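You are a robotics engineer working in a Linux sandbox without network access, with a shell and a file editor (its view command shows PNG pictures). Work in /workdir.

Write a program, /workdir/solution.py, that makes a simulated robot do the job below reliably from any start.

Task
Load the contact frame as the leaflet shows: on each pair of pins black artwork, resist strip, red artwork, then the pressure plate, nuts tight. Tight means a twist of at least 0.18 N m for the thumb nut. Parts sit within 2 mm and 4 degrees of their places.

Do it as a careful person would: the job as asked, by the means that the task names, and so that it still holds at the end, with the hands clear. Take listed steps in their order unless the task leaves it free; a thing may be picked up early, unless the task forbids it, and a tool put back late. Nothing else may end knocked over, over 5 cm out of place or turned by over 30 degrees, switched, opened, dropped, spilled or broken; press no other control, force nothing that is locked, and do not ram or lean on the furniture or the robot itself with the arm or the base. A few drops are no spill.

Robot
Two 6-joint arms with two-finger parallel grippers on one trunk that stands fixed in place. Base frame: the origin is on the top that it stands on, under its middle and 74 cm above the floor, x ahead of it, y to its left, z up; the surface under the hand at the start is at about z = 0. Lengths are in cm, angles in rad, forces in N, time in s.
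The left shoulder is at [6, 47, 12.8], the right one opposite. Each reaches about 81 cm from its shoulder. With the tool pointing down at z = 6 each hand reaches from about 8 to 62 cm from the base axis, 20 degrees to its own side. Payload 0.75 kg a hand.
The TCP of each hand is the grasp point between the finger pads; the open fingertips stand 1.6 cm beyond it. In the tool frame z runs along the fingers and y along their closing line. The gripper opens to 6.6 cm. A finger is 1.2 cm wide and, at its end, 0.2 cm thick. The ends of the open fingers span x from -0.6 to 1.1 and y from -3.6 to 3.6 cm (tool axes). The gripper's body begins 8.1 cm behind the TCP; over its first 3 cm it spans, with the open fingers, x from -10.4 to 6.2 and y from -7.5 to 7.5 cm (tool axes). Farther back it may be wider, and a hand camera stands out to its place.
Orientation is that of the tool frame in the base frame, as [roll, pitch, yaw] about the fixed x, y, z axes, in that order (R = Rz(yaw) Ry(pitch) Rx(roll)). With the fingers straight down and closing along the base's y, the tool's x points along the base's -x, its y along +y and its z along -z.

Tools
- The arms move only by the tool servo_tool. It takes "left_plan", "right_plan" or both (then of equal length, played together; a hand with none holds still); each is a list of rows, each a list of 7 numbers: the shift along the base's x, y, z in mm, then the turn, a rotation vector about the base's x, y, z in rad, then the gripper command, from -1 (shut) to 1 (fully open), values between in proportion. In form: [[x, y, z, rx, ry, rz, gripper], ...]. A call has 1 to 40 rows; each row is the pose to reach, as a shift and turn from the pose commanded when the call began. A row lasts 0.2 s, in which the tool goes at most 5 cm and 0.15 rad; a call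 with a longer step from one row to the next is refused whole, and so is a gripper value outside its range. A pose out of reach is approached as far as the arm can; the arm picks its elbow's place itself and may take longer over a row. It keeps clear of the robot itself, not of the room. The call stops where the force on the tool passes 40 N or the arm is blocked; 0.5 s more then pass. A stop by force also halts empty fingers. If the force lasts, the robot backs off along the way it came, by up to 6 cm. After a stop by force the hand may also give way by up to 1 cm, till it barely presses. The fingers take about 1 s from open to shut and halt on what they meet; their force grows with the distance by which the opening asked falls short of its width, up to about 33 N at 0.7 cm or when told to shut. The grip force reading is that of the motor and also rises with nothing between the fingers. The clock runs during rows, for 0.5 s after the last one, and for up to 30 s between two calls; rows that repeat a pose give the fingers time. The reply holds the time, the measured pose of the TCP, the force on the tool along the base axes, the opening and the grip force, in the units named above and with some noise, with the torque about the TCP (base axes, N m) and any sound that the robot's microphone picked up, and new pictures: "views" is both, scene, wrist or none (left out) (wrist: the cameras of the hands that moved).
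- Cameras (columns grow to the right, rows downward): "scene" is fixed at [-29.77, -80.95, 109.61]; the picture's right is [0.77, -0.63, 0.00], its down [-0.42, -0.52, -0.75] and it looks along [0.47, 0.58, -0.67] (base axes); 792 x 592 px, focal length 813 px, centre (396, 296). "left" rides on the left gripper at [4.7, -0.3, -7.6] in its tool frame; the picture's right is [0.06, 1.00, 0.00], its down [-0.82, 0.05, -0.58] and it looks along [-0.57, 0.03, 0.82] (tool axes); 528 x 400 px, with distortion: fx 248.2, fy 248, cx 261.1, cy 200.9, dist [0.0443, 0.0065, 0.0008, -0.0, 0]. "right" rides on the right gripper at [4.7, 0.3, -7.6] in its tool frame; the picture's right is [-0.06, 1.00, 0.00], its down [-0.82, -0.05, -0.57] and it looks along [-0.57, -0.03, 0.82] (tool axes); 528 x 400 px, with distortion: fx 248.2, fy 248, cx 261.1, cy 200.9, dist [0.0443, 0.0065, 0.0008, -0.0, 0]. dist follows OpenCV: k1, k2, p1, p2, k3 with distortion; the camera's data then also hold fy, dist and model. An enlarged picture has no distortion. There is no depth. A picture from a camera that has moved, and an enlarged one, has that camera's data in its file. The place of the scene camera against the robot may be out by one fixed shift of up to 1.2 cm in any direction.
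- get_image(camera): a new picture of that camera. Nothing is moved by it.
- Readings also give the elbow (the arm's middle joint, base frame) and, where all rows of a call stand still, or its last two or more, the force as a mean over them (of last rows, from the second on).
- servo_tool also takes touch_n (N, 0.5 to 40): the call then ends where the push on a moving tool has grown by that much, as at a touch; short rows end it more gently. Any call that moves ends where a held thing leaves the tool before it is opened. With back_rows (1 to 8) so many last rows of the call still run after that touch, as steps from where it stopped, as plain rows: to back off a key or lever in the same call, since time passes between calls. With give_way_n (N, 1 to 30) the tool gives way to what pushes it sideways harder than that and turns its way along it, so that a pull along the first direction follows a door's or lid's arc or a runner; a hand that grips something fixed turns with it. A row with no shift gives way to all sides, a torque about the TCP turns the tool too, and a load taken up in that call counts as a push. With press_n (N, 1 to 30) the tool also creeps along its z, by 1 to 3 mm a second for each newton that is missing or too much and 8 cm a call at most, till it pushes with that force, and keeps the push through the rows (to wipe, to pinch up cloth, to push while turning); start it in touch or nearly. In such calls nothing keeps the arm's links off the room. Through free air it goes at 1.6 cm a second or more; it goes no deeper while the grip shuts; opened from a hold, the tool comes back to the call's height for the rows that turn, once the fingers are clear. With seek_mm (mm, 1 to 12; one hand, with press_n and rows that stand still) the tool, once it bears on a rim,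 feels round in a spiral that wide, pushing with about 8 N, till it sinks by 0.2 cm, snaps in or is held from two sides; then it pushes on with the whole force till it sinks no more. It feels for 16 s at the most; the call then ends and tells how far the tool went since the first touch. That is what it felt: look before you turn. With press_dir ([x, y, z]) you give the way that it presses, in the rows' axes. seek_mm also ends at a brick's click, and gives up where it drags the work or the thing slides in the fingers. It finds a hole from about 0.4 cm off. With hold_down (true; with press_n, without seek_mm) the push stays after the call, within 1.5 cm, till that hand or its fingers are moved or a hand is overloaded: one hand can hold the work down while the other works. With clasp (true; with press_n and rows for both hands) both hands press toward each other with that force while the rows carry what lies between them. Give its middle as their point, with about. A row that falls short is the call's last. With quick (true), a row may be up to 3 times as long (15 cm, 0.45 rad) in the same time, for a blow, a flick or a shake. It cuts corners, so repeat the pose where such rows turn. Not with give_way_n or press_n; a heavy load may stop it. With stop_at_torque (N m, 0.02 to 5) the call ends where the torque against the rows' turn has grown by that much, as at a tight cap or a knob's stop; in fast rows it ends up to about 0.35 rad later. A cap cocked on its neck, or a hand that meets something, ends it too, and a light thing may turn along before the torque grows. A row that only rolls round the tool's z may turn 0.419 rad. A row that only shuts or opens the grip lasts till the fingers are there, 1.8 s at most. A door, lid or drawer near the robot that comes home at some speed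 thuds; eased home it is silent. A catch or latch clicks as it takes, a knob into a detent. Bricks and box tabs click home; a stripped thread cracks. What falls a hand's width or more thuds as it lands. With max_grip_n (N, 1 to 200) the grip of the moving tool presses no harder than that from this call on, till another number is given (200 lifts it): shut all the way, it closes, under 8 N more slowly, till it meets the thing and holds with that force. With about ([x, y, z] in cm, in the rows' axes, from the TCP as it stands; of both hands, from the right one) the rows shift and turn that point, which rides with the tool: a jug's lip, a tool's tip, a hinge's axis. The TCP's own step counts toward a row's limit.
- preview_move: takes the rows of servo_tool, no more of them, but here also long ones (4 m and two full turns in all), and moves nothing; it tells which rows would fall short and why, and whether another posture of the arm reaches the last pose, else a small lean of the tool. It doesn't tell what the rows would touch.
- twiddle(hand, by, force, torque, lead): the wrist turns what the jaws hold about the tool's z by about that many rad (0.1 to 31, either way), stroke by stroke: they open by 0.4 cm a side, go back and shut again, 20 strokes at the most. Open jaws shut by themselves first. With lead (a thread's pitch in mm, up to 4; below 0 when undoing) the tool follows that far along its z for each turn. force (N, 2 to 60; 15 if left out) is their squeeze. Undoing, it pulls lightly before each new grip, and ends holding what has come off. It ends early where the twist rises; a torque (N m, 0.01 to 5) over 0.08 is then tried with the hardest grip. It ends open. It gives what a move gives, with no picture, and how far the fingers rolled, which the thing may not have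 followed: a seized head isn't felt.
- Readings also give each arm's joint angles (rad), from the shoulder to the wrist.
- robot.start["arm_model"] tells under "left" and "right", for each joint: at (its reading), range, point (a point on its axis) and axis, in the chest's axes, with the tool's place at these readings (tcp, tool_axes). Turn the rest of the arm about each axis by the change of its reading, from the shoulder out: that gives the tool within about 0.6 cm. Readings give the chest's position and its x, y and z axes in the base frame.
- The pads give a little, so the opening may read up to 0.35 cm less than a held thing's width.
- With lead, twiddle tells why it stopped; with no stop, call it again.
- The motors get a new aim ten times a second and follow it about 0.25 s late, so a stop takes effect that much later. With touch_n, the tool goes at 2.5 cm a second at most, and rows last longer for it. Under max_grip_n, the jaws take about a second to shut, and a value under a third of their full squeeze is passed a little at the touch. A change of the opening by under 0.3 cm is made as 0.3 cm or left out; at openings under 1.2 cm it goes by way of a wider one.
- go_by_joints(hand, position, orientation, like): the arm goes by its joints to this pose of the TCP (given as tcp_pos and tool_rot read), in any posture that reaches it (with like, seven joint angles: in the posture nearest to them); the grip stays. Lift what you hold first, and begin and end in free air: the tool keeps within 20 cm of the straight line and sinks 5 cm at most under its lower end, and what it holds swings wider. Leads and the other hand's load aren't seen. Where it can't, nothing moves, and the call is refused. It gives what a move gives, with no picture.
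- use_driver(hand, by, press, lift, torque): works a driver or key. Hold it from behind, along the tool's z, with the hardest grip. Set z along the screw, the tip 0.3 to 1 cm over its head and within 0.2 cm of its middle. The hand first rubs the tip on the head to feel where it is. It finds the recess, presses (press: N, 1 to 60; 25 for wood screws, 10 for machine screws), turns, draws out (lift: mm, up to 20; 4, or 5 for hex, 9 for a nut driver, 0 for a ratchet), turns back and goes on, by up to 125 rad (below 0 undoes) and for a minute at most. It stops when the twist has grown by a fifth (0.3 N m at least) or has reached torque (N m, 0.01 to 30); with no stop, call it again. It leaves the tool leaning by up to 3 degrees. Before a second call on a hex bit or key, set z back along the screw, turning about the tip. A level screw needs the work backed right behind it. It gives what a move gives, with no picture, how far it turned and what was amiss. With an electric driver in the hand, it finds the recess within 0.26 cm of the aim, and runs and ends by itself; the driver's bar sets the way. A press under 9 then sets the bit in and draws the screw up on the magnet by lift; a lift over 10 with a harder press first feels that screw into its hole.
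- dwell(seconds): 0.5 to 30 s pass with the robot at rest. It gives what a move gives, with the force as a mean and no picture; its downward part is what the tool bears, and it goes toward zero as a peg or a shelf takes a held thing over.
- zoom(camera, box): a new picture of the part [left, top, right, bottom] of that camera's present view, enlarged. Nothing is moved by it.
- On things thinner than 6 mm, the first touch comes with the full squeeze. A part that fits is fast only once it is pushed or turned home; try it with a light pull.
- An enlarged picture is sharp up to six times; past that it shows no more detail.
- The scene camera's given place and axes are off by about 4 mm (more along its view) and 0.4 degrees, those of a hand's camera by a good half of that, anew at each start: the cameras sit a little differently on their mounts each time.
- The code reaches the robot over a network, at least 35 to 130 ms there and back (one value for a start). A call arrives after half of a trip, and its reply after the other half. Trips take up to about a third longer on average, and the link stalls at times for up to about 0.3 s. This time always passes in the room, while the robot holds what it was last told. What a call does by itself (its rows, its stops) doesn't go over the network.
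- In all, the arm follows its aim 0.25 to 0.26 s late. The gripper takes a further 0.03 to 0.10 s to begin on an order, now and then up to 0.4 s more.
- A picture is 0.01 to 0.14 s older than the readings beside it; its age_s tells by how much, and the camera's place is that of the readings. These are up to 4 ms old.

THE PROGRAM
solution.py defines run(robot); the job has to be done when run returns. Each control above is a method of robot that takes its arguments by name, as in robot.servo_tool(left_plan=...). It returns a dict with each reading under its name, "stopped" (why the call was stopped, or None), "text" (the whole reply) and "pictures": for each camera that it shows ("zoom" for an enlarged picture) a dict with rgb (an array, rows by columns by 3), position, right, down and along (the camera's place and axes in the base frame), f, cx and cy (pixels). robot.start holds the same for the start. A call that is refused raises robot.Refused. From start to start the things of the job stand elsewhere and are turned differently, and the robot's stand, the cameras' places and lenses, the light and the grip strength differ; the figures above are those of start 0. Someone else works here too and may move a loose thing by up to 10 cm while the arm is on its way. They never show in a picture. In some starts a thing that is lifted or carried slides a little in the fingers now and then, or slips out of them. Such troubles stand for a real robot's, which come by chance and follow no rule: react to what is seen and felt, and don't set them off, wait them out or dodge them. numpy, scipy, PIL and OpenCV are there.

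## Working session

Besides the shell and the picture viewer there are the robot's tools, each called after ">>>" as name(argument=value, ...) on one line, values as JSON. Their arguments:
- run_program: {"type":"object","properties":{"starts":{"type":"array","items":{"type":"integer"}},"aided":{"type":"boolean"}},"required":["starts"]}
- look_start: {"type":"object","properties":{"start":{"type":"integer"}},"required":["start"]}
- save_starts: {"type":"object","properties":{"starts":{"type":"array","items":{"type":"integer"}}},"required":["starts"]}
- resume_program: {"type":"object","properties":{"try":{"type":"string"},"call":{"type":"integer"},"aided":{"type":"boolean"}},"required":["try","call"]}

Start 0 reads:
t: 0.0
left_tcp_pos: [33.2, 38.92, 26.5]
left_tool_rot: [3.138, -0.009, 3.14]
left_wrist_force: [-0.1, -0.2, 0.6]
left_wrist_torque: [0.02, 0.0, 0.0]
left_opening: 6.6
left_grasp_force: 0.1
left_joint angles: [0.29, -0.237, 0.0, 1.703, 0.0, 1.684, 0.286]
left_elbow: [4.8, 47.4, 43.4]
right_tcp_pos: [39.59, -47.0, 20.43]
right_tool_rot: [-3.14, -0.01, 3.14]
right_wrist_force: [-0.5, 0.3, -0.4]
right_wrist_torque: [-0.04, -0.03, 0.02]
right_opening: 6.6
right_grasp_force: 0.1
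right_joint angles: [0.002, -0.066, 0.0, 1.728, -0.002, 1.491, 0.003]
right_elbow: [9.91, -47.01, 43.1]
chest position: [-0.0, -0.0, 12.78]
chest axes: [[1.0, 0.0, 0.0], [0.0, 1.0, 0.0], [0.0, 0.0, 1.0]]
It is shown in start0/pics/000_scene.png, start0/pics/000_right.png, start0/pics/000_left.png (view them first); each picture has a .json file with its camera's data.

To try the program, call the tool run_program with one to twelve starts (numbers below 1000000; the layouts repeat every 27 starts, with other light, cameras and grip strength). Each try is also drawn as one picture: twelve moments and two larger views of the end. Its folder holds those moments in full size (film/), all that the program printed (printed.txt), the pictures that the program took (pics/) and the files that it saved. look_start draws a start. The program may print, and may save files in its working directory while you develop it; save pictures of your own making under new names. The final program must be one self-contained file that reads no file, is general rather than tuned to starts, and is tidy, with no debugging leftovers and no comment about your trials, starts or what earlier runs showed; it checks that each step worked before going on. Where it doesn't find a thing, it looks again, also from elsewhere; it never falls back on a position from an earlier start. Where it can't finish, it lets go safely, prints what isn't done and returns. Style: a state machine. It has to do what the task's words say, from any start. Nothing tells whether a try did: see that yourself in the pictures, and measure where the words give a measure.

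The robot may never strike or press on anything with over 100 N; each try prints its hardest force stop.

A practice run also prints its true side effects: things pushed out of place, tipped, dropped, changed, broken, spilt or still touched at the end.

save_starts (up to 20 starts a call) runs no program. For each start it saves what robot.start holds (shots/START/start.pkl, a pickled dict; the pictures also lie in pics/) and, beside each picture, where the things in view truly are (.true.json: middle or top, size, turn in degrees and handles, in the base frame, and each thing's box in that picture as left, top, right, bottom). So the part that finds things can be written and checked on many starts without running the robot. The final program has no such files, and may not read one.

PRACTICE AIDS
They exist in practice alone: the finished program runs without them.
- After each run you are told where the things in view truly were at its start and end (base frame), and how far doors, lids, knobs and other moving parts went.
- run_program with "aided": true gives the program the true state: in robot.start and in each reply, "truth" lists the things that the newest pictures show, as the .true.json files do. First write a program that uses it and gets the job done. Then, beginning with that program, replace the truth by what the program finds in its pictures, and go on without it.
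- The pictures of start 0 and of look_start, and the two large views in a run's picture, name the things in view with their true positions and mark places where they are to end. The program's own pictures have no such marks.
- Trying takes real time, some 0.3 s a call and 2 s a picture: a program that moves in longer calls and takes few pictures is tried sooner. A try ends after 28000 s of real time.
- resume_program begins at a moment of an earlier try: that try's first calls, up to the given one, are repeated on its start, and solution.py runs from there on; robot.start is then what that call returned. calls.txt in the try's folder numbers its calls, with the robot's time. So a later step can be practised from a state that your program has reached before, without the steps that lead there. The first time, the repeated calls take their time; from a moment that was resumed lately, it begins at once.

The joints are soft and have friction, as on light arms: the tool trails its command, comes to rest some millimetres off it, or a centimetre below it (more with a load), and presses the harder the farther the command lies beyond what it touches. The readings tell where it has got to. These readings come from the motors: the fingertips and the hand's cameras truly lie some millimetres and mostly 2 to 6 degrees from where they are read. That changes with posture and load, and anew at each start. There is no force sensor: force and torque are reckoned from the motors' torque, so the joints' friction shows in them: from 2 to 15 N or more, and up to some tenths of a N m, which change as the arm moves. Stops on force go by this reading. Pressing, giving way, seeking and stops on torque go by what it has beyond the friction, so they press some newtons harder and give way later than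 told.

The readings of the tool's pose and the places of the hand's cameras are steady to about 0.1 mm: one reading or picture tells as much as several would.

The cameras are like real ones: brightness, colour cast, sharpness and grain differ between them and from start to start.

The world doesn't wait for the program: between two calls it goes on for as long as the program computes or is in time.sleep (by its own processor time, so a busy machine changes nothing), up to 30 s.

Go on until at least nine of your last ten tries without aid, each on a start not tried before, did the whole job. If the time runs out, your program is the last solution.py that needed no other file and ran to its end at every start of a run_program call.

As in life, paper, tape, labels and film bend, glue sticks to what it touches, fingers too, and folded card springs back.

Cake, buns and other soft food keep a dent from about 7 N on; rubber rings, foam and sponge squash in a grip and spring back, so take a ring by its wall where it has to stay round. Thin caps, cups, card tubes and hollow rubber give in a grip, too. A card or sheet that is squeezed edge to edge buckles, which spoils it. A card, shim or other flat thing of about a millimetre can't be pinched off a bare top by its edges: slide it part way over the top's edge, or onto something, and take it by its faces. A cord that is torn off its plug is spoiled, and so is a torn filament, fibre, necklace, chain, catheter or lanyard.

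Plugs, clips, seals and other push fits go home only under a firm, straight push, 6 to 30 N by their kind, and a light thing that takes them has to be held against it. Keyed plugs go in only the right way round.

```bash
cd /workdir; ls -laR . | head -50; nproc; free -g; python3 -V; pip list 2>/dev/null | head -100
```

```text
.:
total 16
drwxr-xr-x  4 agent agent 4096 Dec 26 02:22 .
drwxr-xr-x 22 root  root  4096 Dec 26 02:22 ..
drwxr-xr-x  2 agent agent 4096 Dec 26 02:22 pics
drwxr-xr-x  3 agent agent 4096 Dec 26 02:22 start0

./pics:
total 8
drwxr-xr-x 2 agent agent 4096 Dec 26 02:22 .
drwxr-xr-x 4 agent agent 4096 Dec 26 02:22 ..

./start0:
total 12
drwxr-xr-x 3 agent agent 4096 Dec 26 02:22 .
drwxr-xr-x 4 agent agent 4096 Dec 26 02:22 ..
drwxr-xr-x 2 agent agent 4096 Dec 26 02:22 pics

./start0/pics:
total 1352
drwxr-xr-x 2 agent agent   4096 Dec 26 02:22 .
drwxr-xr-x 3 agent agent   4096 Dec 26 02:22 ..
-rw-r--r-- 1 agent agent    268 Jan  1  1970 000_left.json
-rw-r--r-- 1 agent agent 300463 Jan  1  1970 000_left.png
-rw-r--r-- 1 agent agent    272 Jan  1  1970 000_right.json
-rw-r--r-- 1 agent agent 322191 Jan  1  1970 000_right.png
-rw-r--r-- 1 agent agent    197 Jan  1  1970 000_scene.json
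-rw-r--r-- 1 agent agent 734348 Jan  1  1970 000_scene.png
2
               total        used        free      shared  buff/cache   available
Mem:               3           0           3           0           0           3
Swap:              0           0           0
Python 3.13.15
```

View /workdir/start0/pics/000_scene.png

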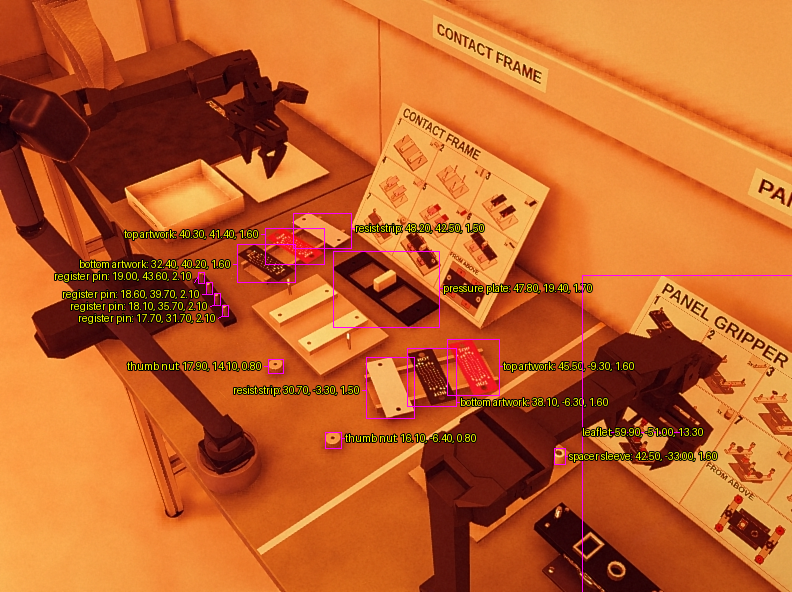

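View /workdir/start0/pics/000_right.png

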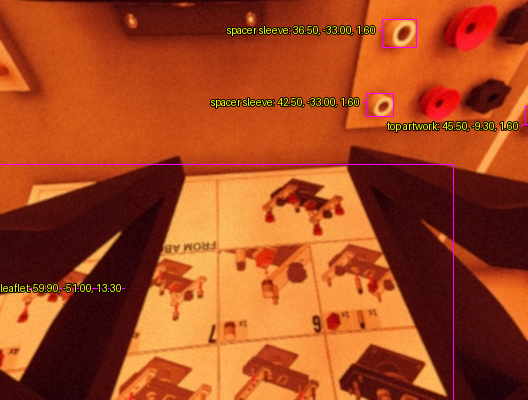

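View /workdir/start0/pics/000_left.png

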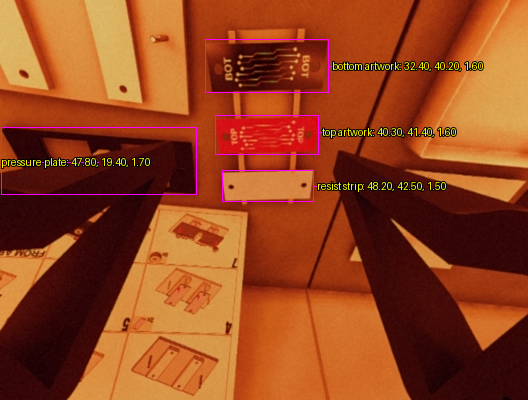

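>>> save_starts(starts=[0,1,2,3,4,5,6,7,8,9,10,11,12,13,14,15,16,17,18,19])

```text
shots/0: start.pkl, pics/000_scene.true.json, pics/000_right.true.json, pics/000_left.true.json
shots/1: start.pkl, pics/000_scene.true.json, pics/000_right.true.json, pics/000_left.true.json
shots/2: start.pkl, pics/000_scene.true.json, pics/000_right.true.json, pics/000_left.true.json
shots/3: start.pkl, pics/000_scene.true.json, pics/000_right.true.json, pics/000_left.true.json
shots/4: start.pkl, pics/000_scene.true.json, pics/000_right.true.json, pics/000_left.true.json
shots/5: start.pkl, pics/000_scene.true.json, pics/000_right.true.json, pics/000_left.true.json
shots/6: start.pkl, pics/000_scene.true.json, pics/000_right.true.json, pics/000_left.true.json
shots/7: start.pkl, pics/000_scene.true.json, pics/000_right.true.json, pics/000_left.true.json
shots/8: start.pkl, pics/000_scene.true.json, pics/000_right.true.json, pics/000_left.true.json
shots/9: start.pkl, pics/000_scene.true.json, pics/000_right.true.json, pics/000_left.true.json
shots/10: start.pkl, pics/000_scene.true.json, pics/000_right.true.json, pics/000_left.true.json
shots/11: start.pkl, pics/000_scene.true.json, pics/000_right.true.json, pics/000_left.true.json
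shots/12: start.pkl, pics/000_scene.true.json, pics/000_right.true.json, pics/000_left.true.json
shots/13: start.pkl, pics/000_scene.true.json, pics/000_right.true.json, pics/000_left.true.json
shots/14: start.pkl, pics/000_scene.true.json, pics/000_right.true.json, pics/000_left.true.json
shots/15: start.pkl, pics/000_scene.true.json, pics/000_right.true.json, pics/000_left.true.json
shots/16: start.pkl, pics/000_scene.true.json, pics/000_right.true.json, pics/000_left.true.json
shots/17: start.pkl, pics/000_scene.true.json, pics/000_right.true.json, pics/000_left.true.json
shots/18: start.pkl, pics/000_scene.true.json, pics/000_right.true.json, pics/000_left.true.json
shots/19: start.pkl, pics/000_scene.true.json, pics/000_right.true.json, pics/000_left.true.json
```

>>> save_starts(starts=[20,21,22,23,24,25,26,27,28,29,30,31,32,33,34,35,36,37,38,39])

```text
shots/20: start.pkl, pics/000_scene.true.json, pics/000_right.true.json, pics/000_left.true.json
shots/21: start.pkl, pics/000_scene.true.json, pics/000_right.true.json, pics/000_left.true.json
shots/22: start.pkl, pics/000_scene.true.json, pics/000_right.true.json, pics/000_left.true.json
shots/23: start.pkl, pics/000_scene.true.json, pics/000_right.true.json, pics/000_left.true.json
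shots/24: start.pkl, pics/000_scene.true.json, pics/000_right.true.json, pics/000_left.true.json
shots/25: start.pkl, pics/000_scene.true.json, pics/000_right.true.json, pics/000_left.true.json
shots/26: start.pkl, pics/000_scene.true.json, pics/000_right.true.json, pics/000_left.true.json
shots/27: start.pkl, pics/000_scene.true.json, pics/000_right.true.json, pics/000_left.true.json
shots/28: start.pkl, pics/000_scene.true.json, pics/000_right.true.json, pics/000_left.true.json
shots/29: start.pkl, pics/000_scene.true.json, pics/000_right.true.json, pics/000_left.true.json
shots/30: start.pkl, pics/000_scene.true.json, pics/000_right.true.json, pics/000_left.true.json
shots/31: start.pkl, pics/000_scene.true.json, pics/000_right.true.json, pics/000_left.true.json
shots/32: start.pkl, pics/000_scene.true.json, pics/000_right.true.json, pics/000_left.true.json
shots/33: start.pkl, pics/000_scene.true.json, pics/000_right.true.json, pics/000_left.true.json
shots/34: start.pkl, pics/000_scene.true.json, pics/000_right.true.json, pics/000_left.true.json
shots/35: start.pkl, pics/000_scene.true.json, pics/000_right.true.json, pics/000_left.true.json
shots/36: start.pkl, pics/000_scene.true.json, pics/000_right.true.json, pics/000_left.true.json
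shots/37: start.pkl, pics/000_scene.true.json, pics/000_right.true.json, pics/000_left.true.json
shots/38: start.pkl, pics/000_scene.true.json, pics/000_right.true.json, pics/000_left.true.json
shots/39: start.pkl, pics/000_scene.true.json, pics/000_right.true.json, pics/000_left.true.json
```

```bash
cd /workdir; ls -R shots/0; cat shots/0/pics/000_scene.true.json; echo; python3 -c "
import pickle
d=pickle.load(open('shots/0/start.pkl','rb'))
for k,v in d.items():
    if k=='pictures':
        for c,p in v.items(): print(c,{a:(b.shape if a=='rgb' else b) for a,b in p.items()})
    else: print(k,repr(v))
"
```

```text
shots/0:
pics
start.pkl

shots/0/pics:
000_left.json
000_left.png
000_left.true.json
000_right.json
000_right.png
000_right.true.json
000_scene.json
000_scene.png
000_scene.true.json
{"time_s": 0.0, "things": [{"name": "register pin", "centre": [19.0, 43.6, 2.1], "size": [0.8, 0.8, 3.4], "yaw": 84.0, "tilt": 0, "foot_top_z": [0.4, 3.8], "box": [198, 272, 204, 283]}, {"name": "register pin", "centre": [18.6, 39.7, 2.1], "size": [0.8, 0.8, 3.4], "yaw": 84.0, "tilt": 0, "foot_top_z": [0.4, 3.8], "box": [206, 282, 212, 294]}, {"name": "register pin", "centre": [18.1, 35.7, 2.1], "size": [0.8, 0.8, 3.4], "yaw": 84.0, "tilt": 0, "foot_top_z": [0.4, 3.8], "box": [214, 293, 220, 305]}, {"name": "register pin", "centre": [17.7, 31.7, 2.1], "size": [0.8, 0.8, 3.4], "yaw": 84.0, "tilt": 0, "foot_top_z": [0.4, 3.8], "box": [222, 305, 228, 316]}, {"name": "bottom artwork", "centre": [32.4, 40.2, 1.6], "size": [5.0, 13.5, 0.3], "yaw": 8.0, "tilt": 0, "foot_top_z": [1.4, 1.7], "box": [237, 244, 295, 282]}, {"name": "resist strip", "centre": [48.2, 42.5, 1.5], "size": [5.0, 13.5, 0.2], "yaw": 8.0, "tilt": 0, "foot_top_z": [1.4, 1.6], "box": [293, 213, 351, 248]}, {"name":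 "top artwork", "centre": [40.3, 41.4, 1.6], "size": [5.0, 13.5, 0.3], "yaw": 8.0, "tilt": 0, "foot_top_z": [1.4, 1.7], "box": [265, 228, 324, 264]}, {"name": "bottom artwork", "centre": [38.1, -6.3, 1.6], "size": [5.0, 13.5, 0.3], "yaw": -22.0, "tilt": 0, "foot_top_z": [1.4, 1.7], "box": [407, 348, 456, 406]}, {"name": "resist strip", "centre": [30.7, -3.3, 1.5], "size": [5.0, 13.5, 0.2], "yaw": -22.0, "tilt": 0, "foot_top_z": [1.4, 1.6], "box": [366, 357, 414, 418]}, {"name": "top artwork", "centre": [45.5, -9.3, 1.6], "size": [5.0, 13.5, 0.3], "yaw": -22.0, "tilt": 0, "foot_top_z": [1.4, 1.7], "box": [447, 339, 499, 395]}, {"name": "pressure plate", "centre": [47.8, 19.4, 1.7], "size": [23.6, 8.4, 3.4], "yaw": -87.0, "tilt": 0, "foot_top_z": [0.0, 3.4], "box": [333, 251, 439, 327]}, {"name": "thumb nut", "centre": [16.1, -6.4, 0.8], "size": [2.6, 2.6, 1.6], "yaw": -75.0, "tilt": 0, "foot_top_z": [0.0, 1.6], "box": [325, 432, 341, 448]}, {"name": "thumb nut", "centre": [17.9, 14.1, 0.8], "size": [2.6, 2.6, 1.6], "yaw": 142.0, "tilt": 0, "foot_top_z": [0.0, 1.6], "box": [268, 359, 283, 373]}, {"name": "leaflet", "centre": [59.9, -51.0, 13.3], "size": [42.0, 19.3, 26.5], "yaw": -90.0, "tilt": 0, "foot_top_z": [0.0, 26.5], "box": [582, 275, 792, 592]}, {"name": "spacer sleeve", "centre": [42.5, -33.0, 1.6], "size": [1.8, 1.7, 2.0], "yaw": 90.0, "tilt": 0, "foot_top_z": [0.6, 2.6], "box": [554, 448, 565, 464]}, {"name": "spacer sleeve", "centre": [36.5, -33.0, 1.6], "size": [1.8, 1.7, 2.0], "yaw": 90.0, "tilt": 0, "foot_top_z": [0.6, 2.6]}]}
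stopped None
text 't: 0.0\nleft_tcp_pos: [33.2, 38.92, 26.5]\nleft_tool_rot: [3.138, -0.009, 3.14]\nleft_wrist_force: [-0.1, -0.2, 0.6]\nleft_wrist_torque: [0.02, 0.0, 0.0]\nleft_opening: 6.6\nleft_grasp_force: 0.1\nleft_joint angles: [0.29, -0.237, 0.0, 1.703, 0.0, 1.684, 0.286]\nleft_elbow: [4.8, 47.4, 43.4]\nright_tcp_pos: [39.59, -47.0, 20.43]\nright_tool_rot: [-3.14, -0.01, 3.14]\nright_wrist_force: [-0.5, 0.3, -0.4]\nright_wrist_torque: [-0.04, -0.03, 0.02]\nright_opening: 6.6\nright_grasp_force: 0.1\nright_joint angles: [0.002, -0.066, 0.0, 1.728, -0.002, 1.491, 0.003]\nright_elbow: [9.91, -47.01, 43.1]\nchest position: [-0.0, -0.0, 12.78]\nchest axes: [[1.0, 0.0, 0.0], [0.0, 1.0, 0.0], [0.0, 0.0, 1.0]]'
t 0.0
left_tcp_pos [33.2, 38.92, 26.5]
left_tool_rot [3.138, -0.009, 3.14]
left_wrist_force [-0.1, -0.2, 0.6]
left_wrist_torque [0.02, 0.0, 0.0]
left_opening 6.6
left_grasp_force 0.1
left_joint angles [0.29, -0.237, 0.0, 1.703, 0.0, 1.684, 0.286]
left_elbow [4.8, 47.4, 43.4]
right_tcp_pos [39.59, -47.0, 20.43]
right_tool_rot [-3.14, -0.01, 3.14]
right_wrist_force [-0.5, 0.3, -0.4]
right_wrist_torque [-0.04, -0.03, 0.02]
right_opening 6.6
right_grasp_force 0.1
right_joint angles [0.002, -0.066, 0.0, 1.728, -0.002, 1.491, 0.003]
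right_elbow [9.91, -47.01, 43.1]
chest position [-0.0, -0.0, 12.78]
chest axes [[1.0, 0.0, 0.0], [0.0, 1.0, 0.0], [0.0, 0.0, 1.0]]
scene {'position': array([-29.77, -80.95, 109.61]), 'right': array([ 0.7748, -0.6322,  0.    ]), 'down': array([-0.4206, -0.5155, -0.7466]), 'along': array([ 0.472 ,  0.5785, -0.6653]), 'f': 813.3, 'cx': 396.0, 'cy': 296.0, 'age_s': 0.065, 'rgb': (592, 792, 3)}
right {'position': array([ 35.07, -46.71,  28.13]), 'right': array([ 0.0625,  0.9981, -0.0028]), 'down': array([ 0.8229, -0.0499,  0.566 ]), 'along': array([ 0.5648, -0.0377, -0.8243]), 'f': 248.2, 'cx': 261.1, 'cy': 200.9, 'fy': 248.0, 'dist': array([ 0.0443,  0.0065,  0.0008, -0.    ,  0.    ]), 'model': 'radial', 'age_s': 0.032, 'rgb': (400, 528, 3)}
left {'position': array([28.55, 38.71, 34.13]), 'right': array([-0.0583,  0.9983,  0.004 ]), 'down': array([0.8216, 0.0456, 0.5682]), 'along': array([ 0.567 ,  0.0364, -0.8229]), 'f': 248.2, 'cx': 261.1, 'cy': 200.9, 'fy': 248.0, 'dist': array([ 0.0443,  0.0065,  0.0008, -0.    ,  0.    ]), 'model': 'radial', 'age_s': 0.041, 'rgb': (400, 528, 3)}
arm_model {'left': {'at': [0.2892, -0.23736, 0.0, 1.70414, -0.00087, 1.68459, 0.28711], 'range': [[-3.05433, 3.05433], [-1.81514, 1.22173], [0.0, 0.0], [0.03491, 3.10669], [-3.05433, 3.05433], [-1.8326, 2.19911], [-3.05433, 3.05433]], 'point': [[6.0, 47.0, -4.8], [6.0, 47.0, 0.0], [6.0, 47.0, 0.0], [4.79, 47.36, 30.56], [23.85, 41.69, 32.64], [33.38, 38.85, 33.68], [33.29, 38.89, 23.2]], 'axis': [[0.0, 0.0, -1.0], [0.2852, 0.9585, 0.0], [0.0, 0.0, 0.0], [0.2852, 0.9585, 0.0], [-0.9533, 0.2837, -0.1038], [0.2851, 0.9585, 0.0008], [0.0092, -0.0036, 1.0]], 'slides': [False, False, False, False, False, False, False], 'tcp': [33.21, 38.92, 13.7], 'tool_axes': [[-1.0, 0.0013, 0.0084], [0.0013, 1.0, 0.0035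], [-0.0084, 0.0036, -1.0]]}, 'right': {'at': [0.00122, -0.06685, 0.0, 1.72857, -0.00209, 1.49138, 0.00262], 'range': [[-3.05433, 3.05433], [-1.81514, 1.22173], [0.0, 0.0], [0.03491, 3.10669], [-3.05433, 3.05433], [-1.8326, 2.19911], [-3.05433, 3.05433]], 'point': [[6.0, -47.0, -4.8], [6.0, -47.0, 0.0], [6.0, -47.0, 0.0], [9.94, -47.0, 30.33], [29.85, -46.97, 28.52], [39.81, -46.96, 27.61], [39.69, -46.98, 17.14]], 'axis': [[0.0, 0.0, 1.0], [-0.0012, 1.0, 0.0], [0.0, 0.0, 0.0], [-0.0012, 1.0, 0.0], [0.9959, 0.0012, -0.0908], [-0.0014, 1.0, -0.002], [-0.0114, -0.0021, -0.9999]], 'slides': [False, False, False, False, False, False, False], 'tcp': [39.59, -47.0, 7.64], 'tool_axes': [[-0.9999, 0.0021, 0.0106], [0.002, 1.0, -0.0021], [-0.0106, -0.0021, -0.9999]]}}
```

```bash
cd /workdir; mkdir -p v; cat > solution.py <<'EOF'
import numpy as np, pickle
def run(robot):
    for box in ([350,95,560,335],[380,110,480,190],[440,140,550,225],[370,160,470,240],[420,180,530,260],[350,200,450,280],[420,240,520,320],[240,260,400,380],[180,260,260,335],[230,200,360,290],[350,330,510,430],[320,240,450,335],[250,345,350,455]):
        r = robot.zoom(camera="scene", box=box)
        p=r["pictures"]["zoom"]
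        print({k:(v.shape if k=='rgb' else v) for k,v in p.items()})
    print(r["text"])
    print([m for m in dir(robot) if not m.startswith('_')])
EOF
python3 - <<'EOF'
import pickle, numpy as np, cv2
for g in range(3):
    ims=[]
    for s in range(g*9,g*9+9):
        d=pickle.load(open(f'shots/{s}/start.pkl','rb'))
        im=d['pictures']['scene']['rgb'][:,:,::-1].copy()
        im=cv2.resize(im,(660,493),interpolation=cv2.INTER_AREA)
        cv2.putText(im,str(s),(10,30),0,1,(255,255,255),2)
        ims.append(im)
    cv2.imwrite(f'v/scenes{g}.png',np.vstack([np.hstack(ims[i*3:i*3+3]) for i in range(3)]))
EOF
```

```text
(no output)
```

>>> run_program(starts=[0])

```text
start 0: the program ran to its end; ended at 1 s after 13 calls; force stops 0; side effects: none; picture: runs/003_start0/film.png
truly, at the start (base frame, cm): register pin middle [19.0, 43.6, 2.1], turned 84.0 degrees; register pin middle [18.6, 39.7, 2.1], turned 84.0 degrees; register pin middle [18.1, 35.7, 2.1], turned 84.0 degrees; register pin middle [17.7, 31.7, 2.1], turned 84.0 degrees; bottom artwork middle [32.4, 40.2, 1.6], turned 8.0 degrees; resist strip middle [48.2, 42.5, 1.5], turned 8.0 degrees; top artwork middle [40.3, 41.4, 1.6], turned 8.0 degrees; bottom artwork middle [38.1, -6.3, 1.6], turned -22.0 degrees; resist strip middle [30.7, -3.3, 1.5], turned -22.0 degrees; top artwork middle [45.5, -9.3, 1.6], turned -22.0 degrees; pressure plate middle [47.8, 19.4, 1.7], turned -87.0 degrees; thumb nut middle [16.1, -6.4, 0.8], turned -75.0 degrees; thumb nut middle [17.9, 14.1, 0.8], turned 142.0 degrees; leaflet middle [59.9, -51.0, 13.3], turned -90.0 degrees; spacer sleeve middle [42.5, -33.0, 1.6], turned 90.0 degrees; spacer sleeve middle [36.5, -33.0, 1.6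], turned 90.0 degrees
truly, at the end (base frame, cm): register pin middle [19.0, 43.6, 2.1], turned 84.0 degrees; register pin middle [18.6, 39.7, 2.1], turned 84.0 degrees; register pin middle [18.1, 35.7, 2.1], turned 84.0 degrees; register pin middle [17.7, 31.7, 2.1], turned 84.0 degrees; bottom artwork middle [32.4, 40.2, 1.6], turned 8.0 degrees; resist strip middle [48.2, 42.5, 1.5], turned 8.0 degrees; top artwork middle [40.3, 41.4, 1.6], turned 8.0 degrees; bottom artwork middle [38.1, -6.3, 1.6], turned -22.0 degrees; resist strip middle [30.7, -3.3, 1.5], turned -22.0 degrees; top artwork middle [45.5, -9.3, 1.6], turned -22.0 degrees; pressure plate middle [47.8, 19.4, 1.7], turned -87.0 degrees; thumb nut middle [16.1, -6.4, 0.8], turned -75.0 degrees; thumb nut middle [17.9, 14.1, 0.8], turned 142.0 degrees; leaflet middle [59.9, -51.0, 13.3], turned -90.0 degrees; spacer sleeve middle [42.5, -33.0, 1.6], turned 90.0 degrees; spacer sleeve middle [36.5, -33.0, 1.6], turned 90.0 degrees
array([ 0.472 ,  0.5785, -0.6653]), 'f': 6018.1, 'cx': 218.4, 'cy': 1006.4, 'age_s': 0.065, 'rgb': (592, 792, 3)}
{'position': array([-29.77, -80.95, 109.61]), 'right': array([ 0.7748, -0.6322,  0.    ]), 'down': array([-0.4206, -0.5155, -0.7466]), 'along': array([ 0.472 ,  0.5785, -0.6653]), 'f': 5855.4, 'cx': -172.8, 'cy': 843.2, 'age_s': 0.058, 'rgb': (592, 792, 3)}
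{'position': array([-29.77, -80.95, 109.61]), 'right': array([ 0.7748, -0.6322,  0.    ]), 'down': array([-0.4206, -0.5155, -0.7466]), 'along': array([ 0.472 ,  0.5785, -0.6653]), 'f': 6018.1, 'cx': 366.4, 'cy': 710.4, 'age_s': 0.108, 'rgb': (592, 792, 3)}
{'position': array([-29.77, -80.95, 109.61]), 'right': array([ 0.7748, -0.6322,  0.    ]), 'down': array([-0.4206, -0.5155, -0.7466]), 'along': array([ 0.472 ,  0.5785, -0.6653]), 'f': 6018.1, 'cx': -151.6, 'cy': 414.4, 'age_s': 0.092, 'rgb': (592, 792, 3)}
{'position': array([-29.77, -80.95, 109.61]), 'right': array([ 0.7748, -0.6322,  0.    ]), 'down': array([-0.4206, -0.5155, -0.7466]), 'along': array([ 0.472 ,  0.5785, -0.6653]), 'f': 4012.0, 'cx': 770.9, 'cy': 177.6, 'age_s': 0.075, 'rgb': (592, 792, 3)}
{'position': array([-29.77, -80.95, 109.61]), 'right': array([ 0.7748, -0.6322,  0.    ]), 'down': array([-0.4206, -0.5155, -0.7466]), 'along': array([ 0.472 ,  0.5785, -0.6653]), 'f': 6419.3, 'cx': 1785.2, 'cy': 284.2, 'age_s': 0.058, 'rgb': (592, 792, 3)}
{'position': array([-29.77, -80.95, 109.61]), 'right': array([ 0.7748, -0.6322,  0.    ]), 'down': array([-0.4206, -0.5155, -0.7466]), 'along': array([ 0.472 ,  0.5785, -0.6653]), 'f': 4954.6, 'cx': 1011.3, 'cy': 606.7, 'age_s': 0.118, 'rgb': (592, 792, 3)}
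{'position': array([-29.77, -80.95, 109.61]), 'right': array([ 0.7748, -0.6322,  0.    ]), 'down': array([-0.4206, -0.5155, -0.7466]), 'along': array([ 0.472 ,  0.5785, -0.6653]), 'f': 4025.6, 'cx': 227.7, 'cy': -119.8, 'age_s': 0.101, 'rgb': (592, 792, 3)}
{'position': array([-29.77, -80.95, 109.61]), 'right': array([ 0.7748, -0.6322,  0.    ]), 'down': array([-0.4206, -0.5155, -0.7466]), 'along': array([ 0.472 ,  0.5785, -0.6653]), 'f': 4954.6, 'cx': 463.0, 'cy': 347.8, 'age_s': 0.095, 'rgb': (592, 792, 3)}
{'position': array([-29.77, -80.95, 109.61]), 'right': array([ 0.7748, -0.6322,  0.    ]), 'down': array([-0.4206, -0.5155, -0.7466]), 'along': array([ 0.472 ,  0.5785, -0.6653]), 'f': 4376.8, 'cx': 912.7, 'cy': -263.7, 'age_s': 0.068, 'rgb': (592, 792, 3)}
5.38 times; it has an f, cx and cy of its own
['Refused', 'start']
```

View /workdir/v/scenes0.png

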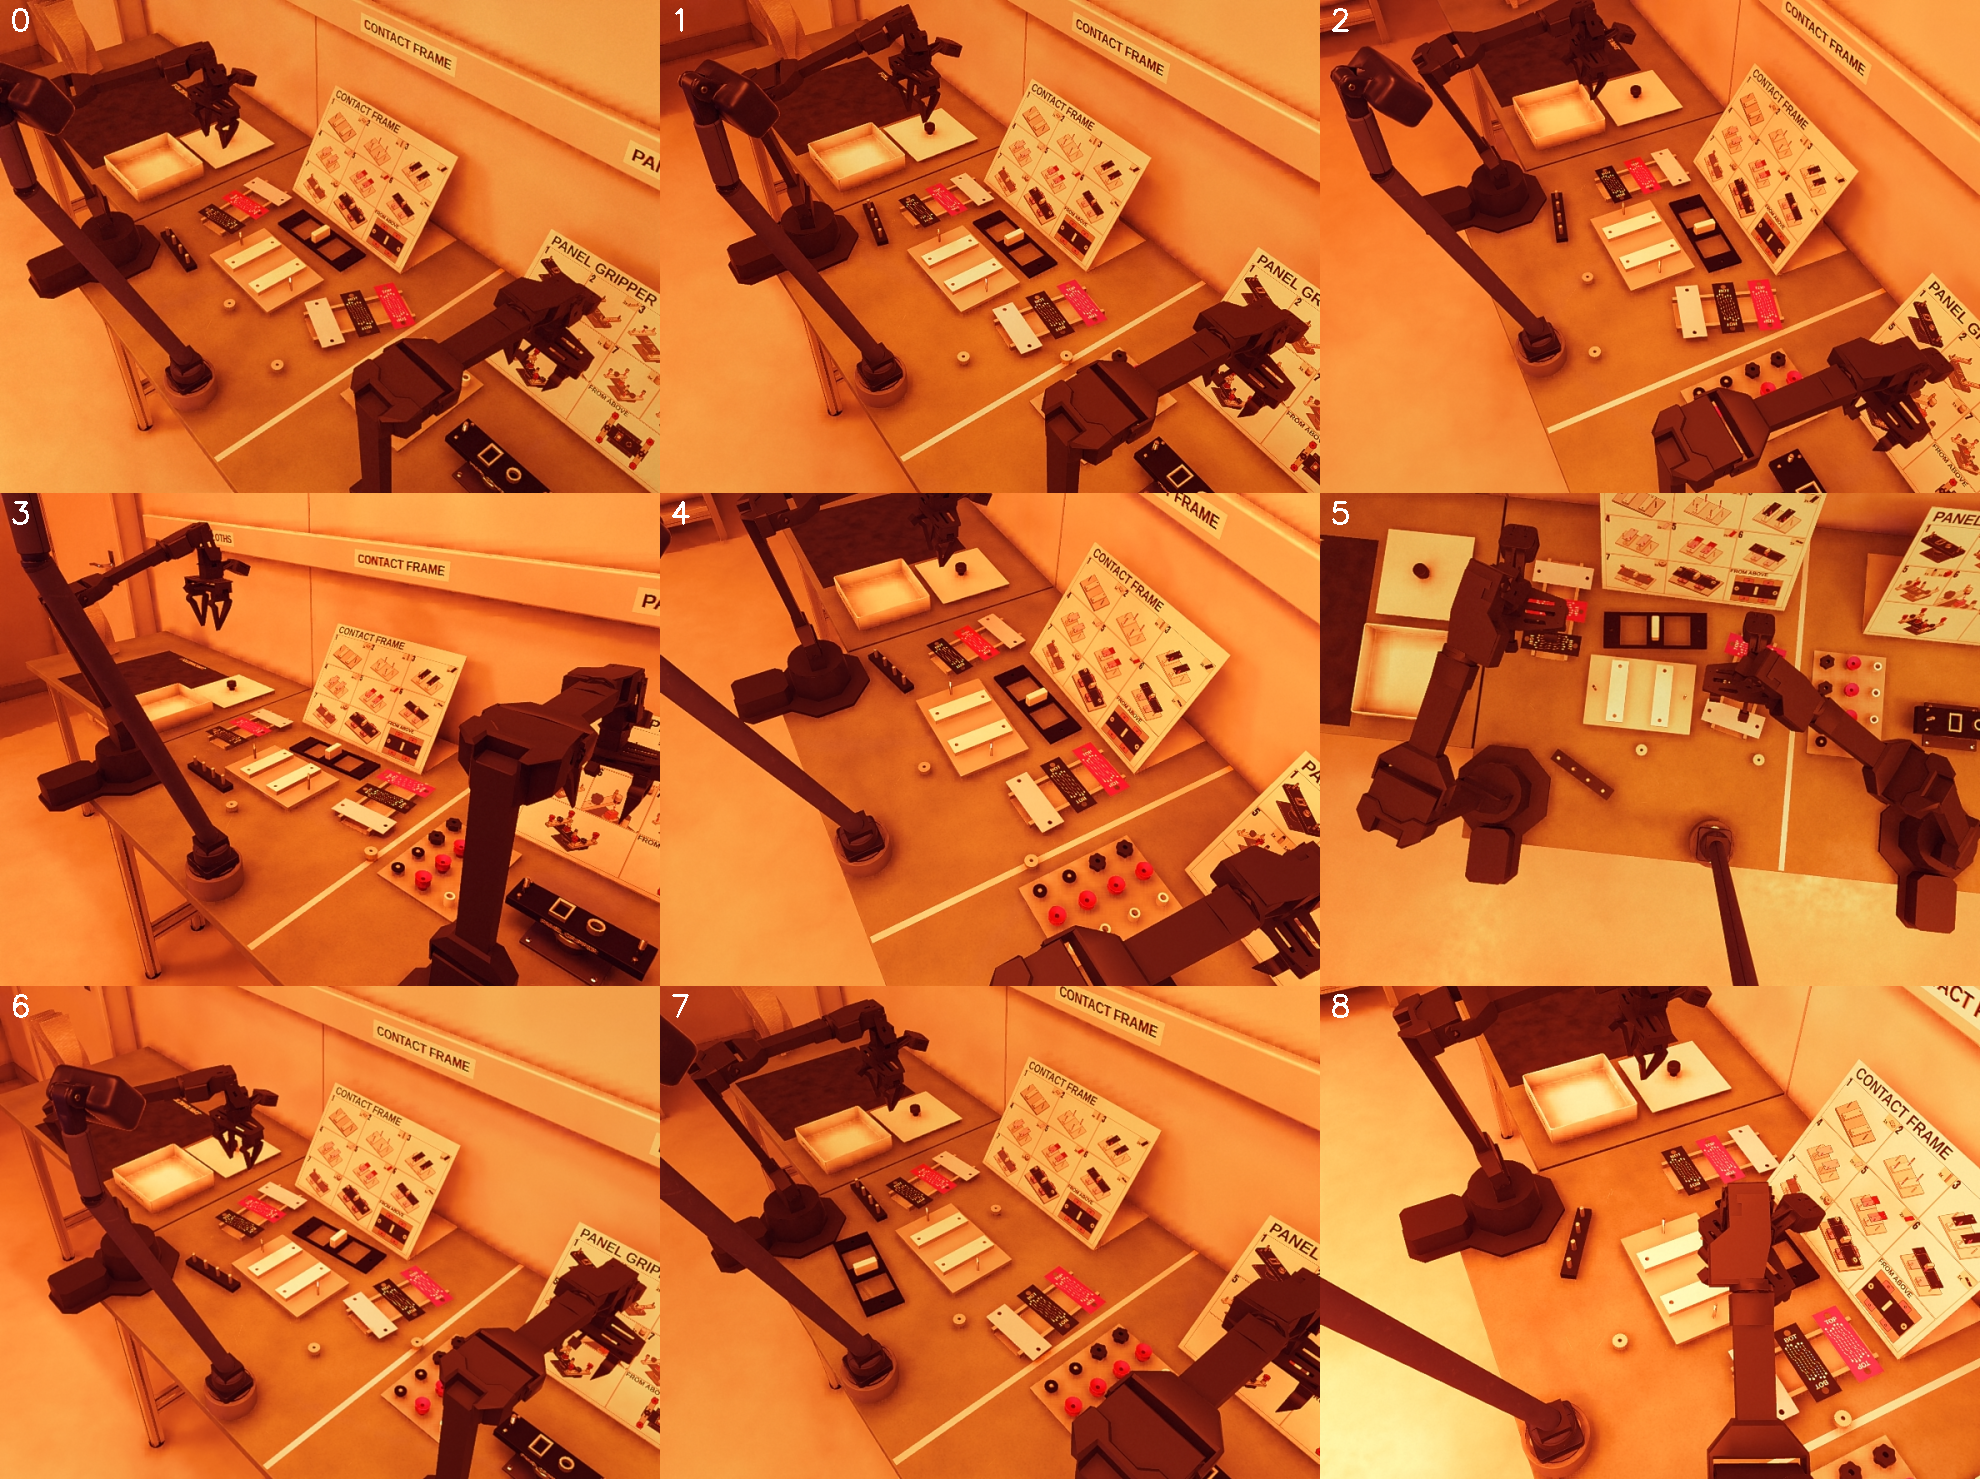

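```bash
cd /workdir; ls -R runs/003_start0; cat runs/003_start0/calls.txt | head -20
```

```text
runs/003_start0:
calls.txt
film
film.png
pics
printed.txt
solution.py

runs/003_start0/film:
00_0s.png
01_0s.png
02_0s.png
03_0s.png
04_0s.png
05_0s.png
06_1s.png
07_1s.png
08_1s.png
09_1s.png
10_1s.png
11_1s.png

runs/003_start0/pics:
000_left.json
000_left.png
000_right.json
000_right.png
000_scene.json
000_scene.png
001_zoom.json
001_zoom.png
002_zoom.json
002_zoom.png
003_zoom.json
003_zoom.png
004_zoom.json
004_zoom.png
005_zoom.json
005_zoom.png
006_zoom.json
006_zoom.png
007_zoom.json
007_zoom.png
008_zoom.json
008_zoom.png
009_zoom.json
009_zoom.png
010_zoom.json
010_zoom.png
011_zoom.json
011_zoom.png
012_zoom.json
012_zoom.png
013_zoom.json
013_zoom.png
1 0.0 s zoom
2 0.1 s zoom
3 0.1 s zoom
4 0.2 s zoom
5 0.3 s zoom
6 0.3 s zoom
7 0.4 s zoom
8 0.4 s zoom
9 0.5 s zoom
10 0.5 s zoom
11 0.6 s zoom
12 0.6 s zoom
13 0.7 s zoom
```

View /workdir/v/scenes1.png

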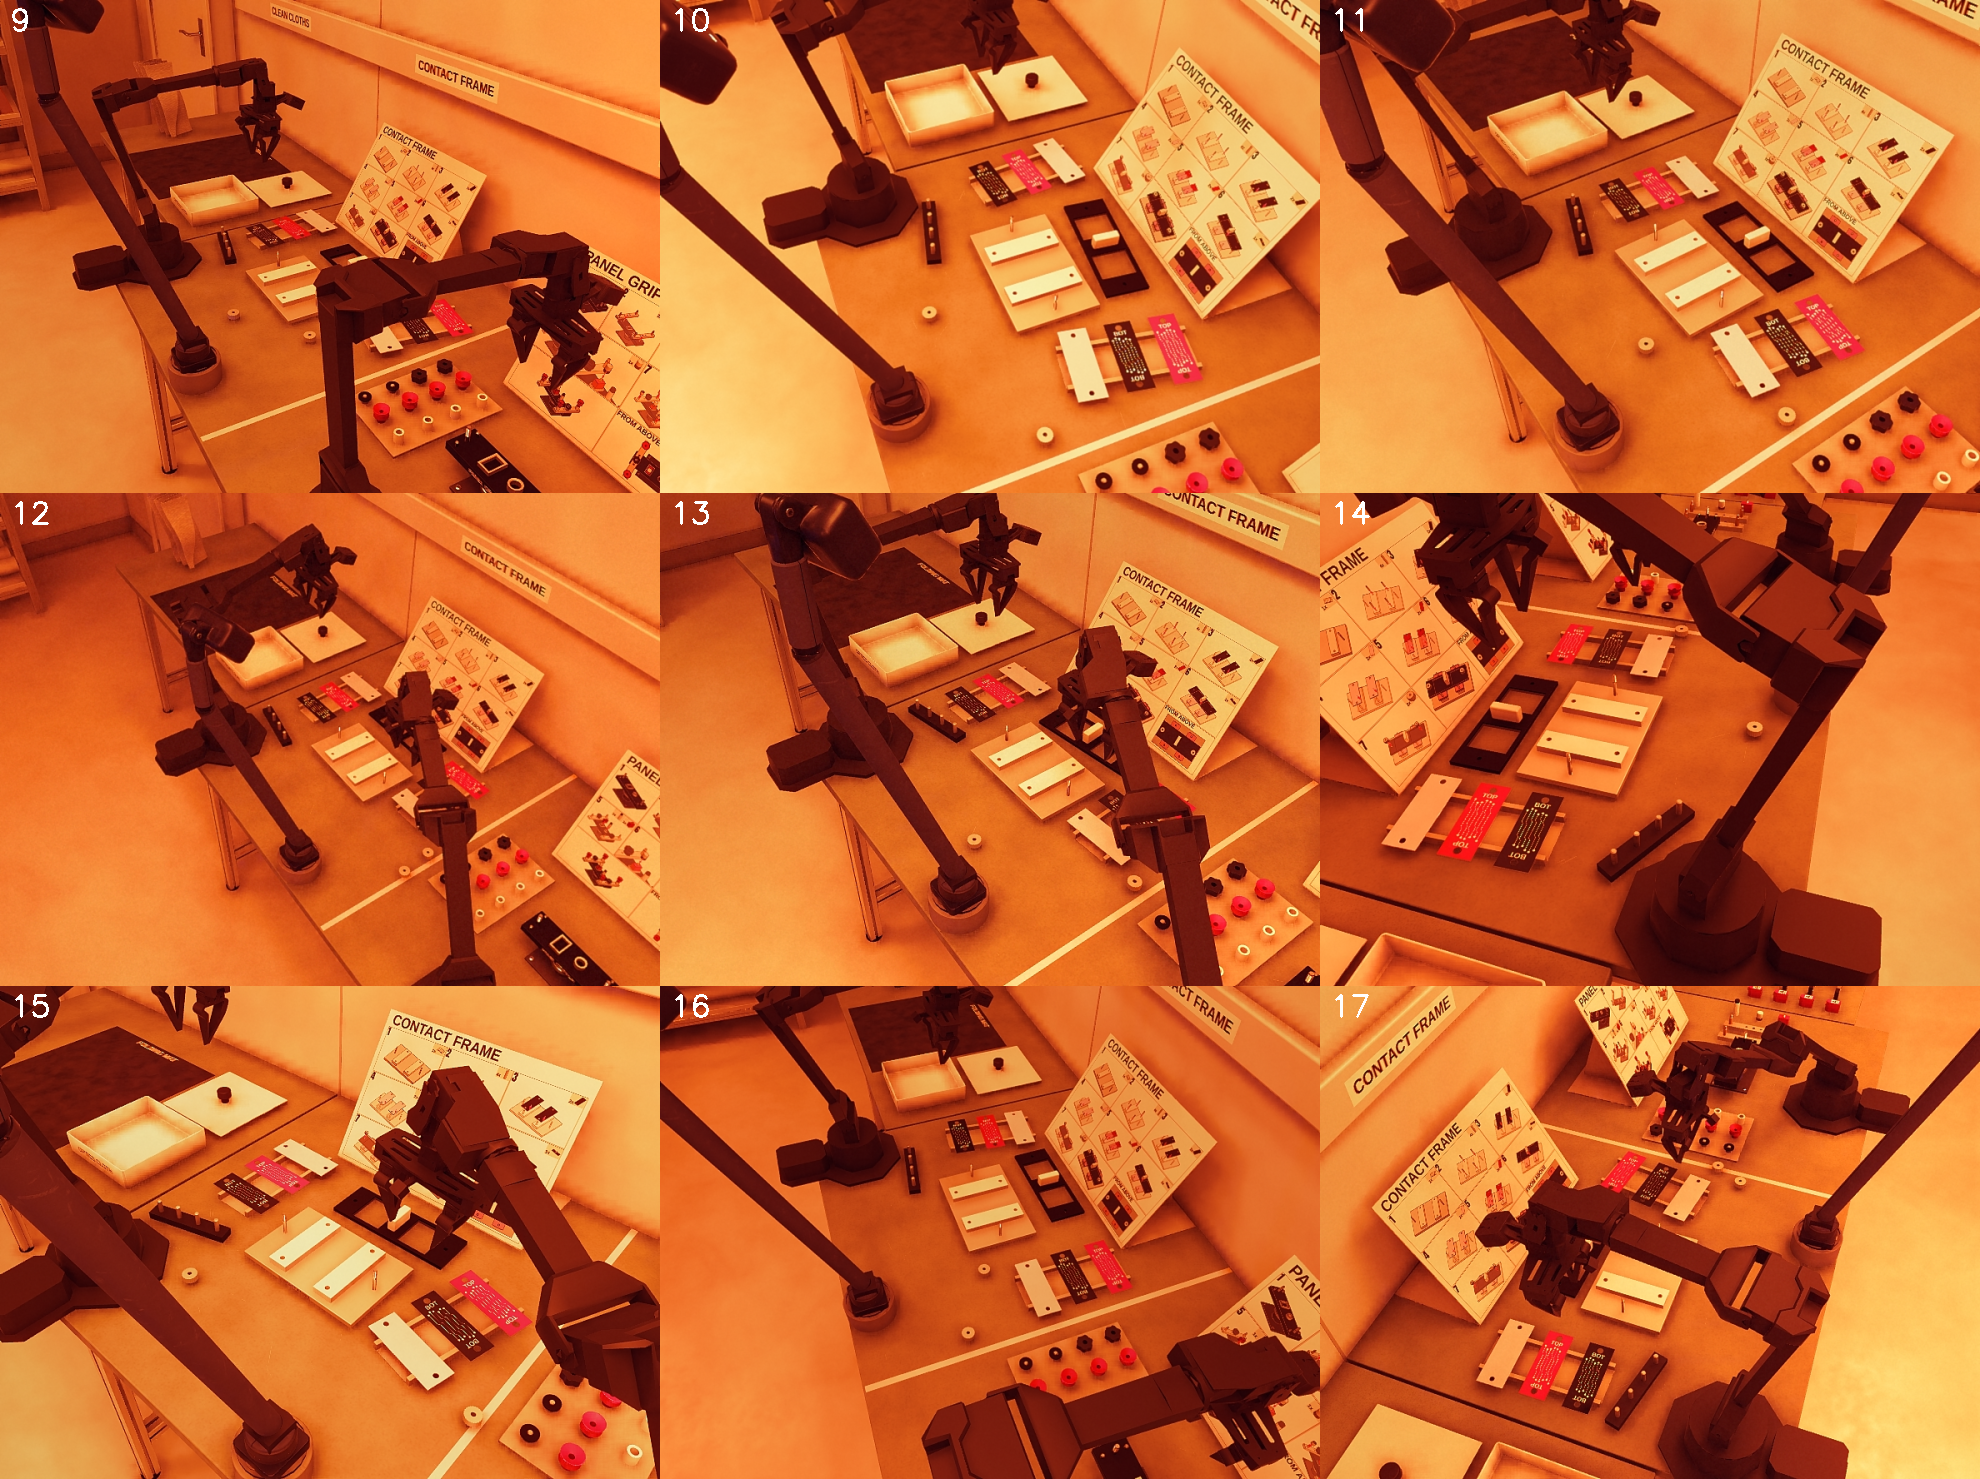

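```bash
cd /workdir; python3 - <<'EOF'
import cv2, numpy as np
P='runs/003_start0/pics/%03d_zoom.png'
cv2.imwrite('v/a.png',np.vstack([np.hstack([cv2.imread(P%i) for i in r]) for r in ((2,3),(4,5),(6,7))]))
cv2.imwrite('v/b.png',np.vstack([np.hstack([cv2.imread(P%i) for i in r]) for r in ((8,9),(10,11),(12,13))]))
EOF
```

```text
(no output)
```

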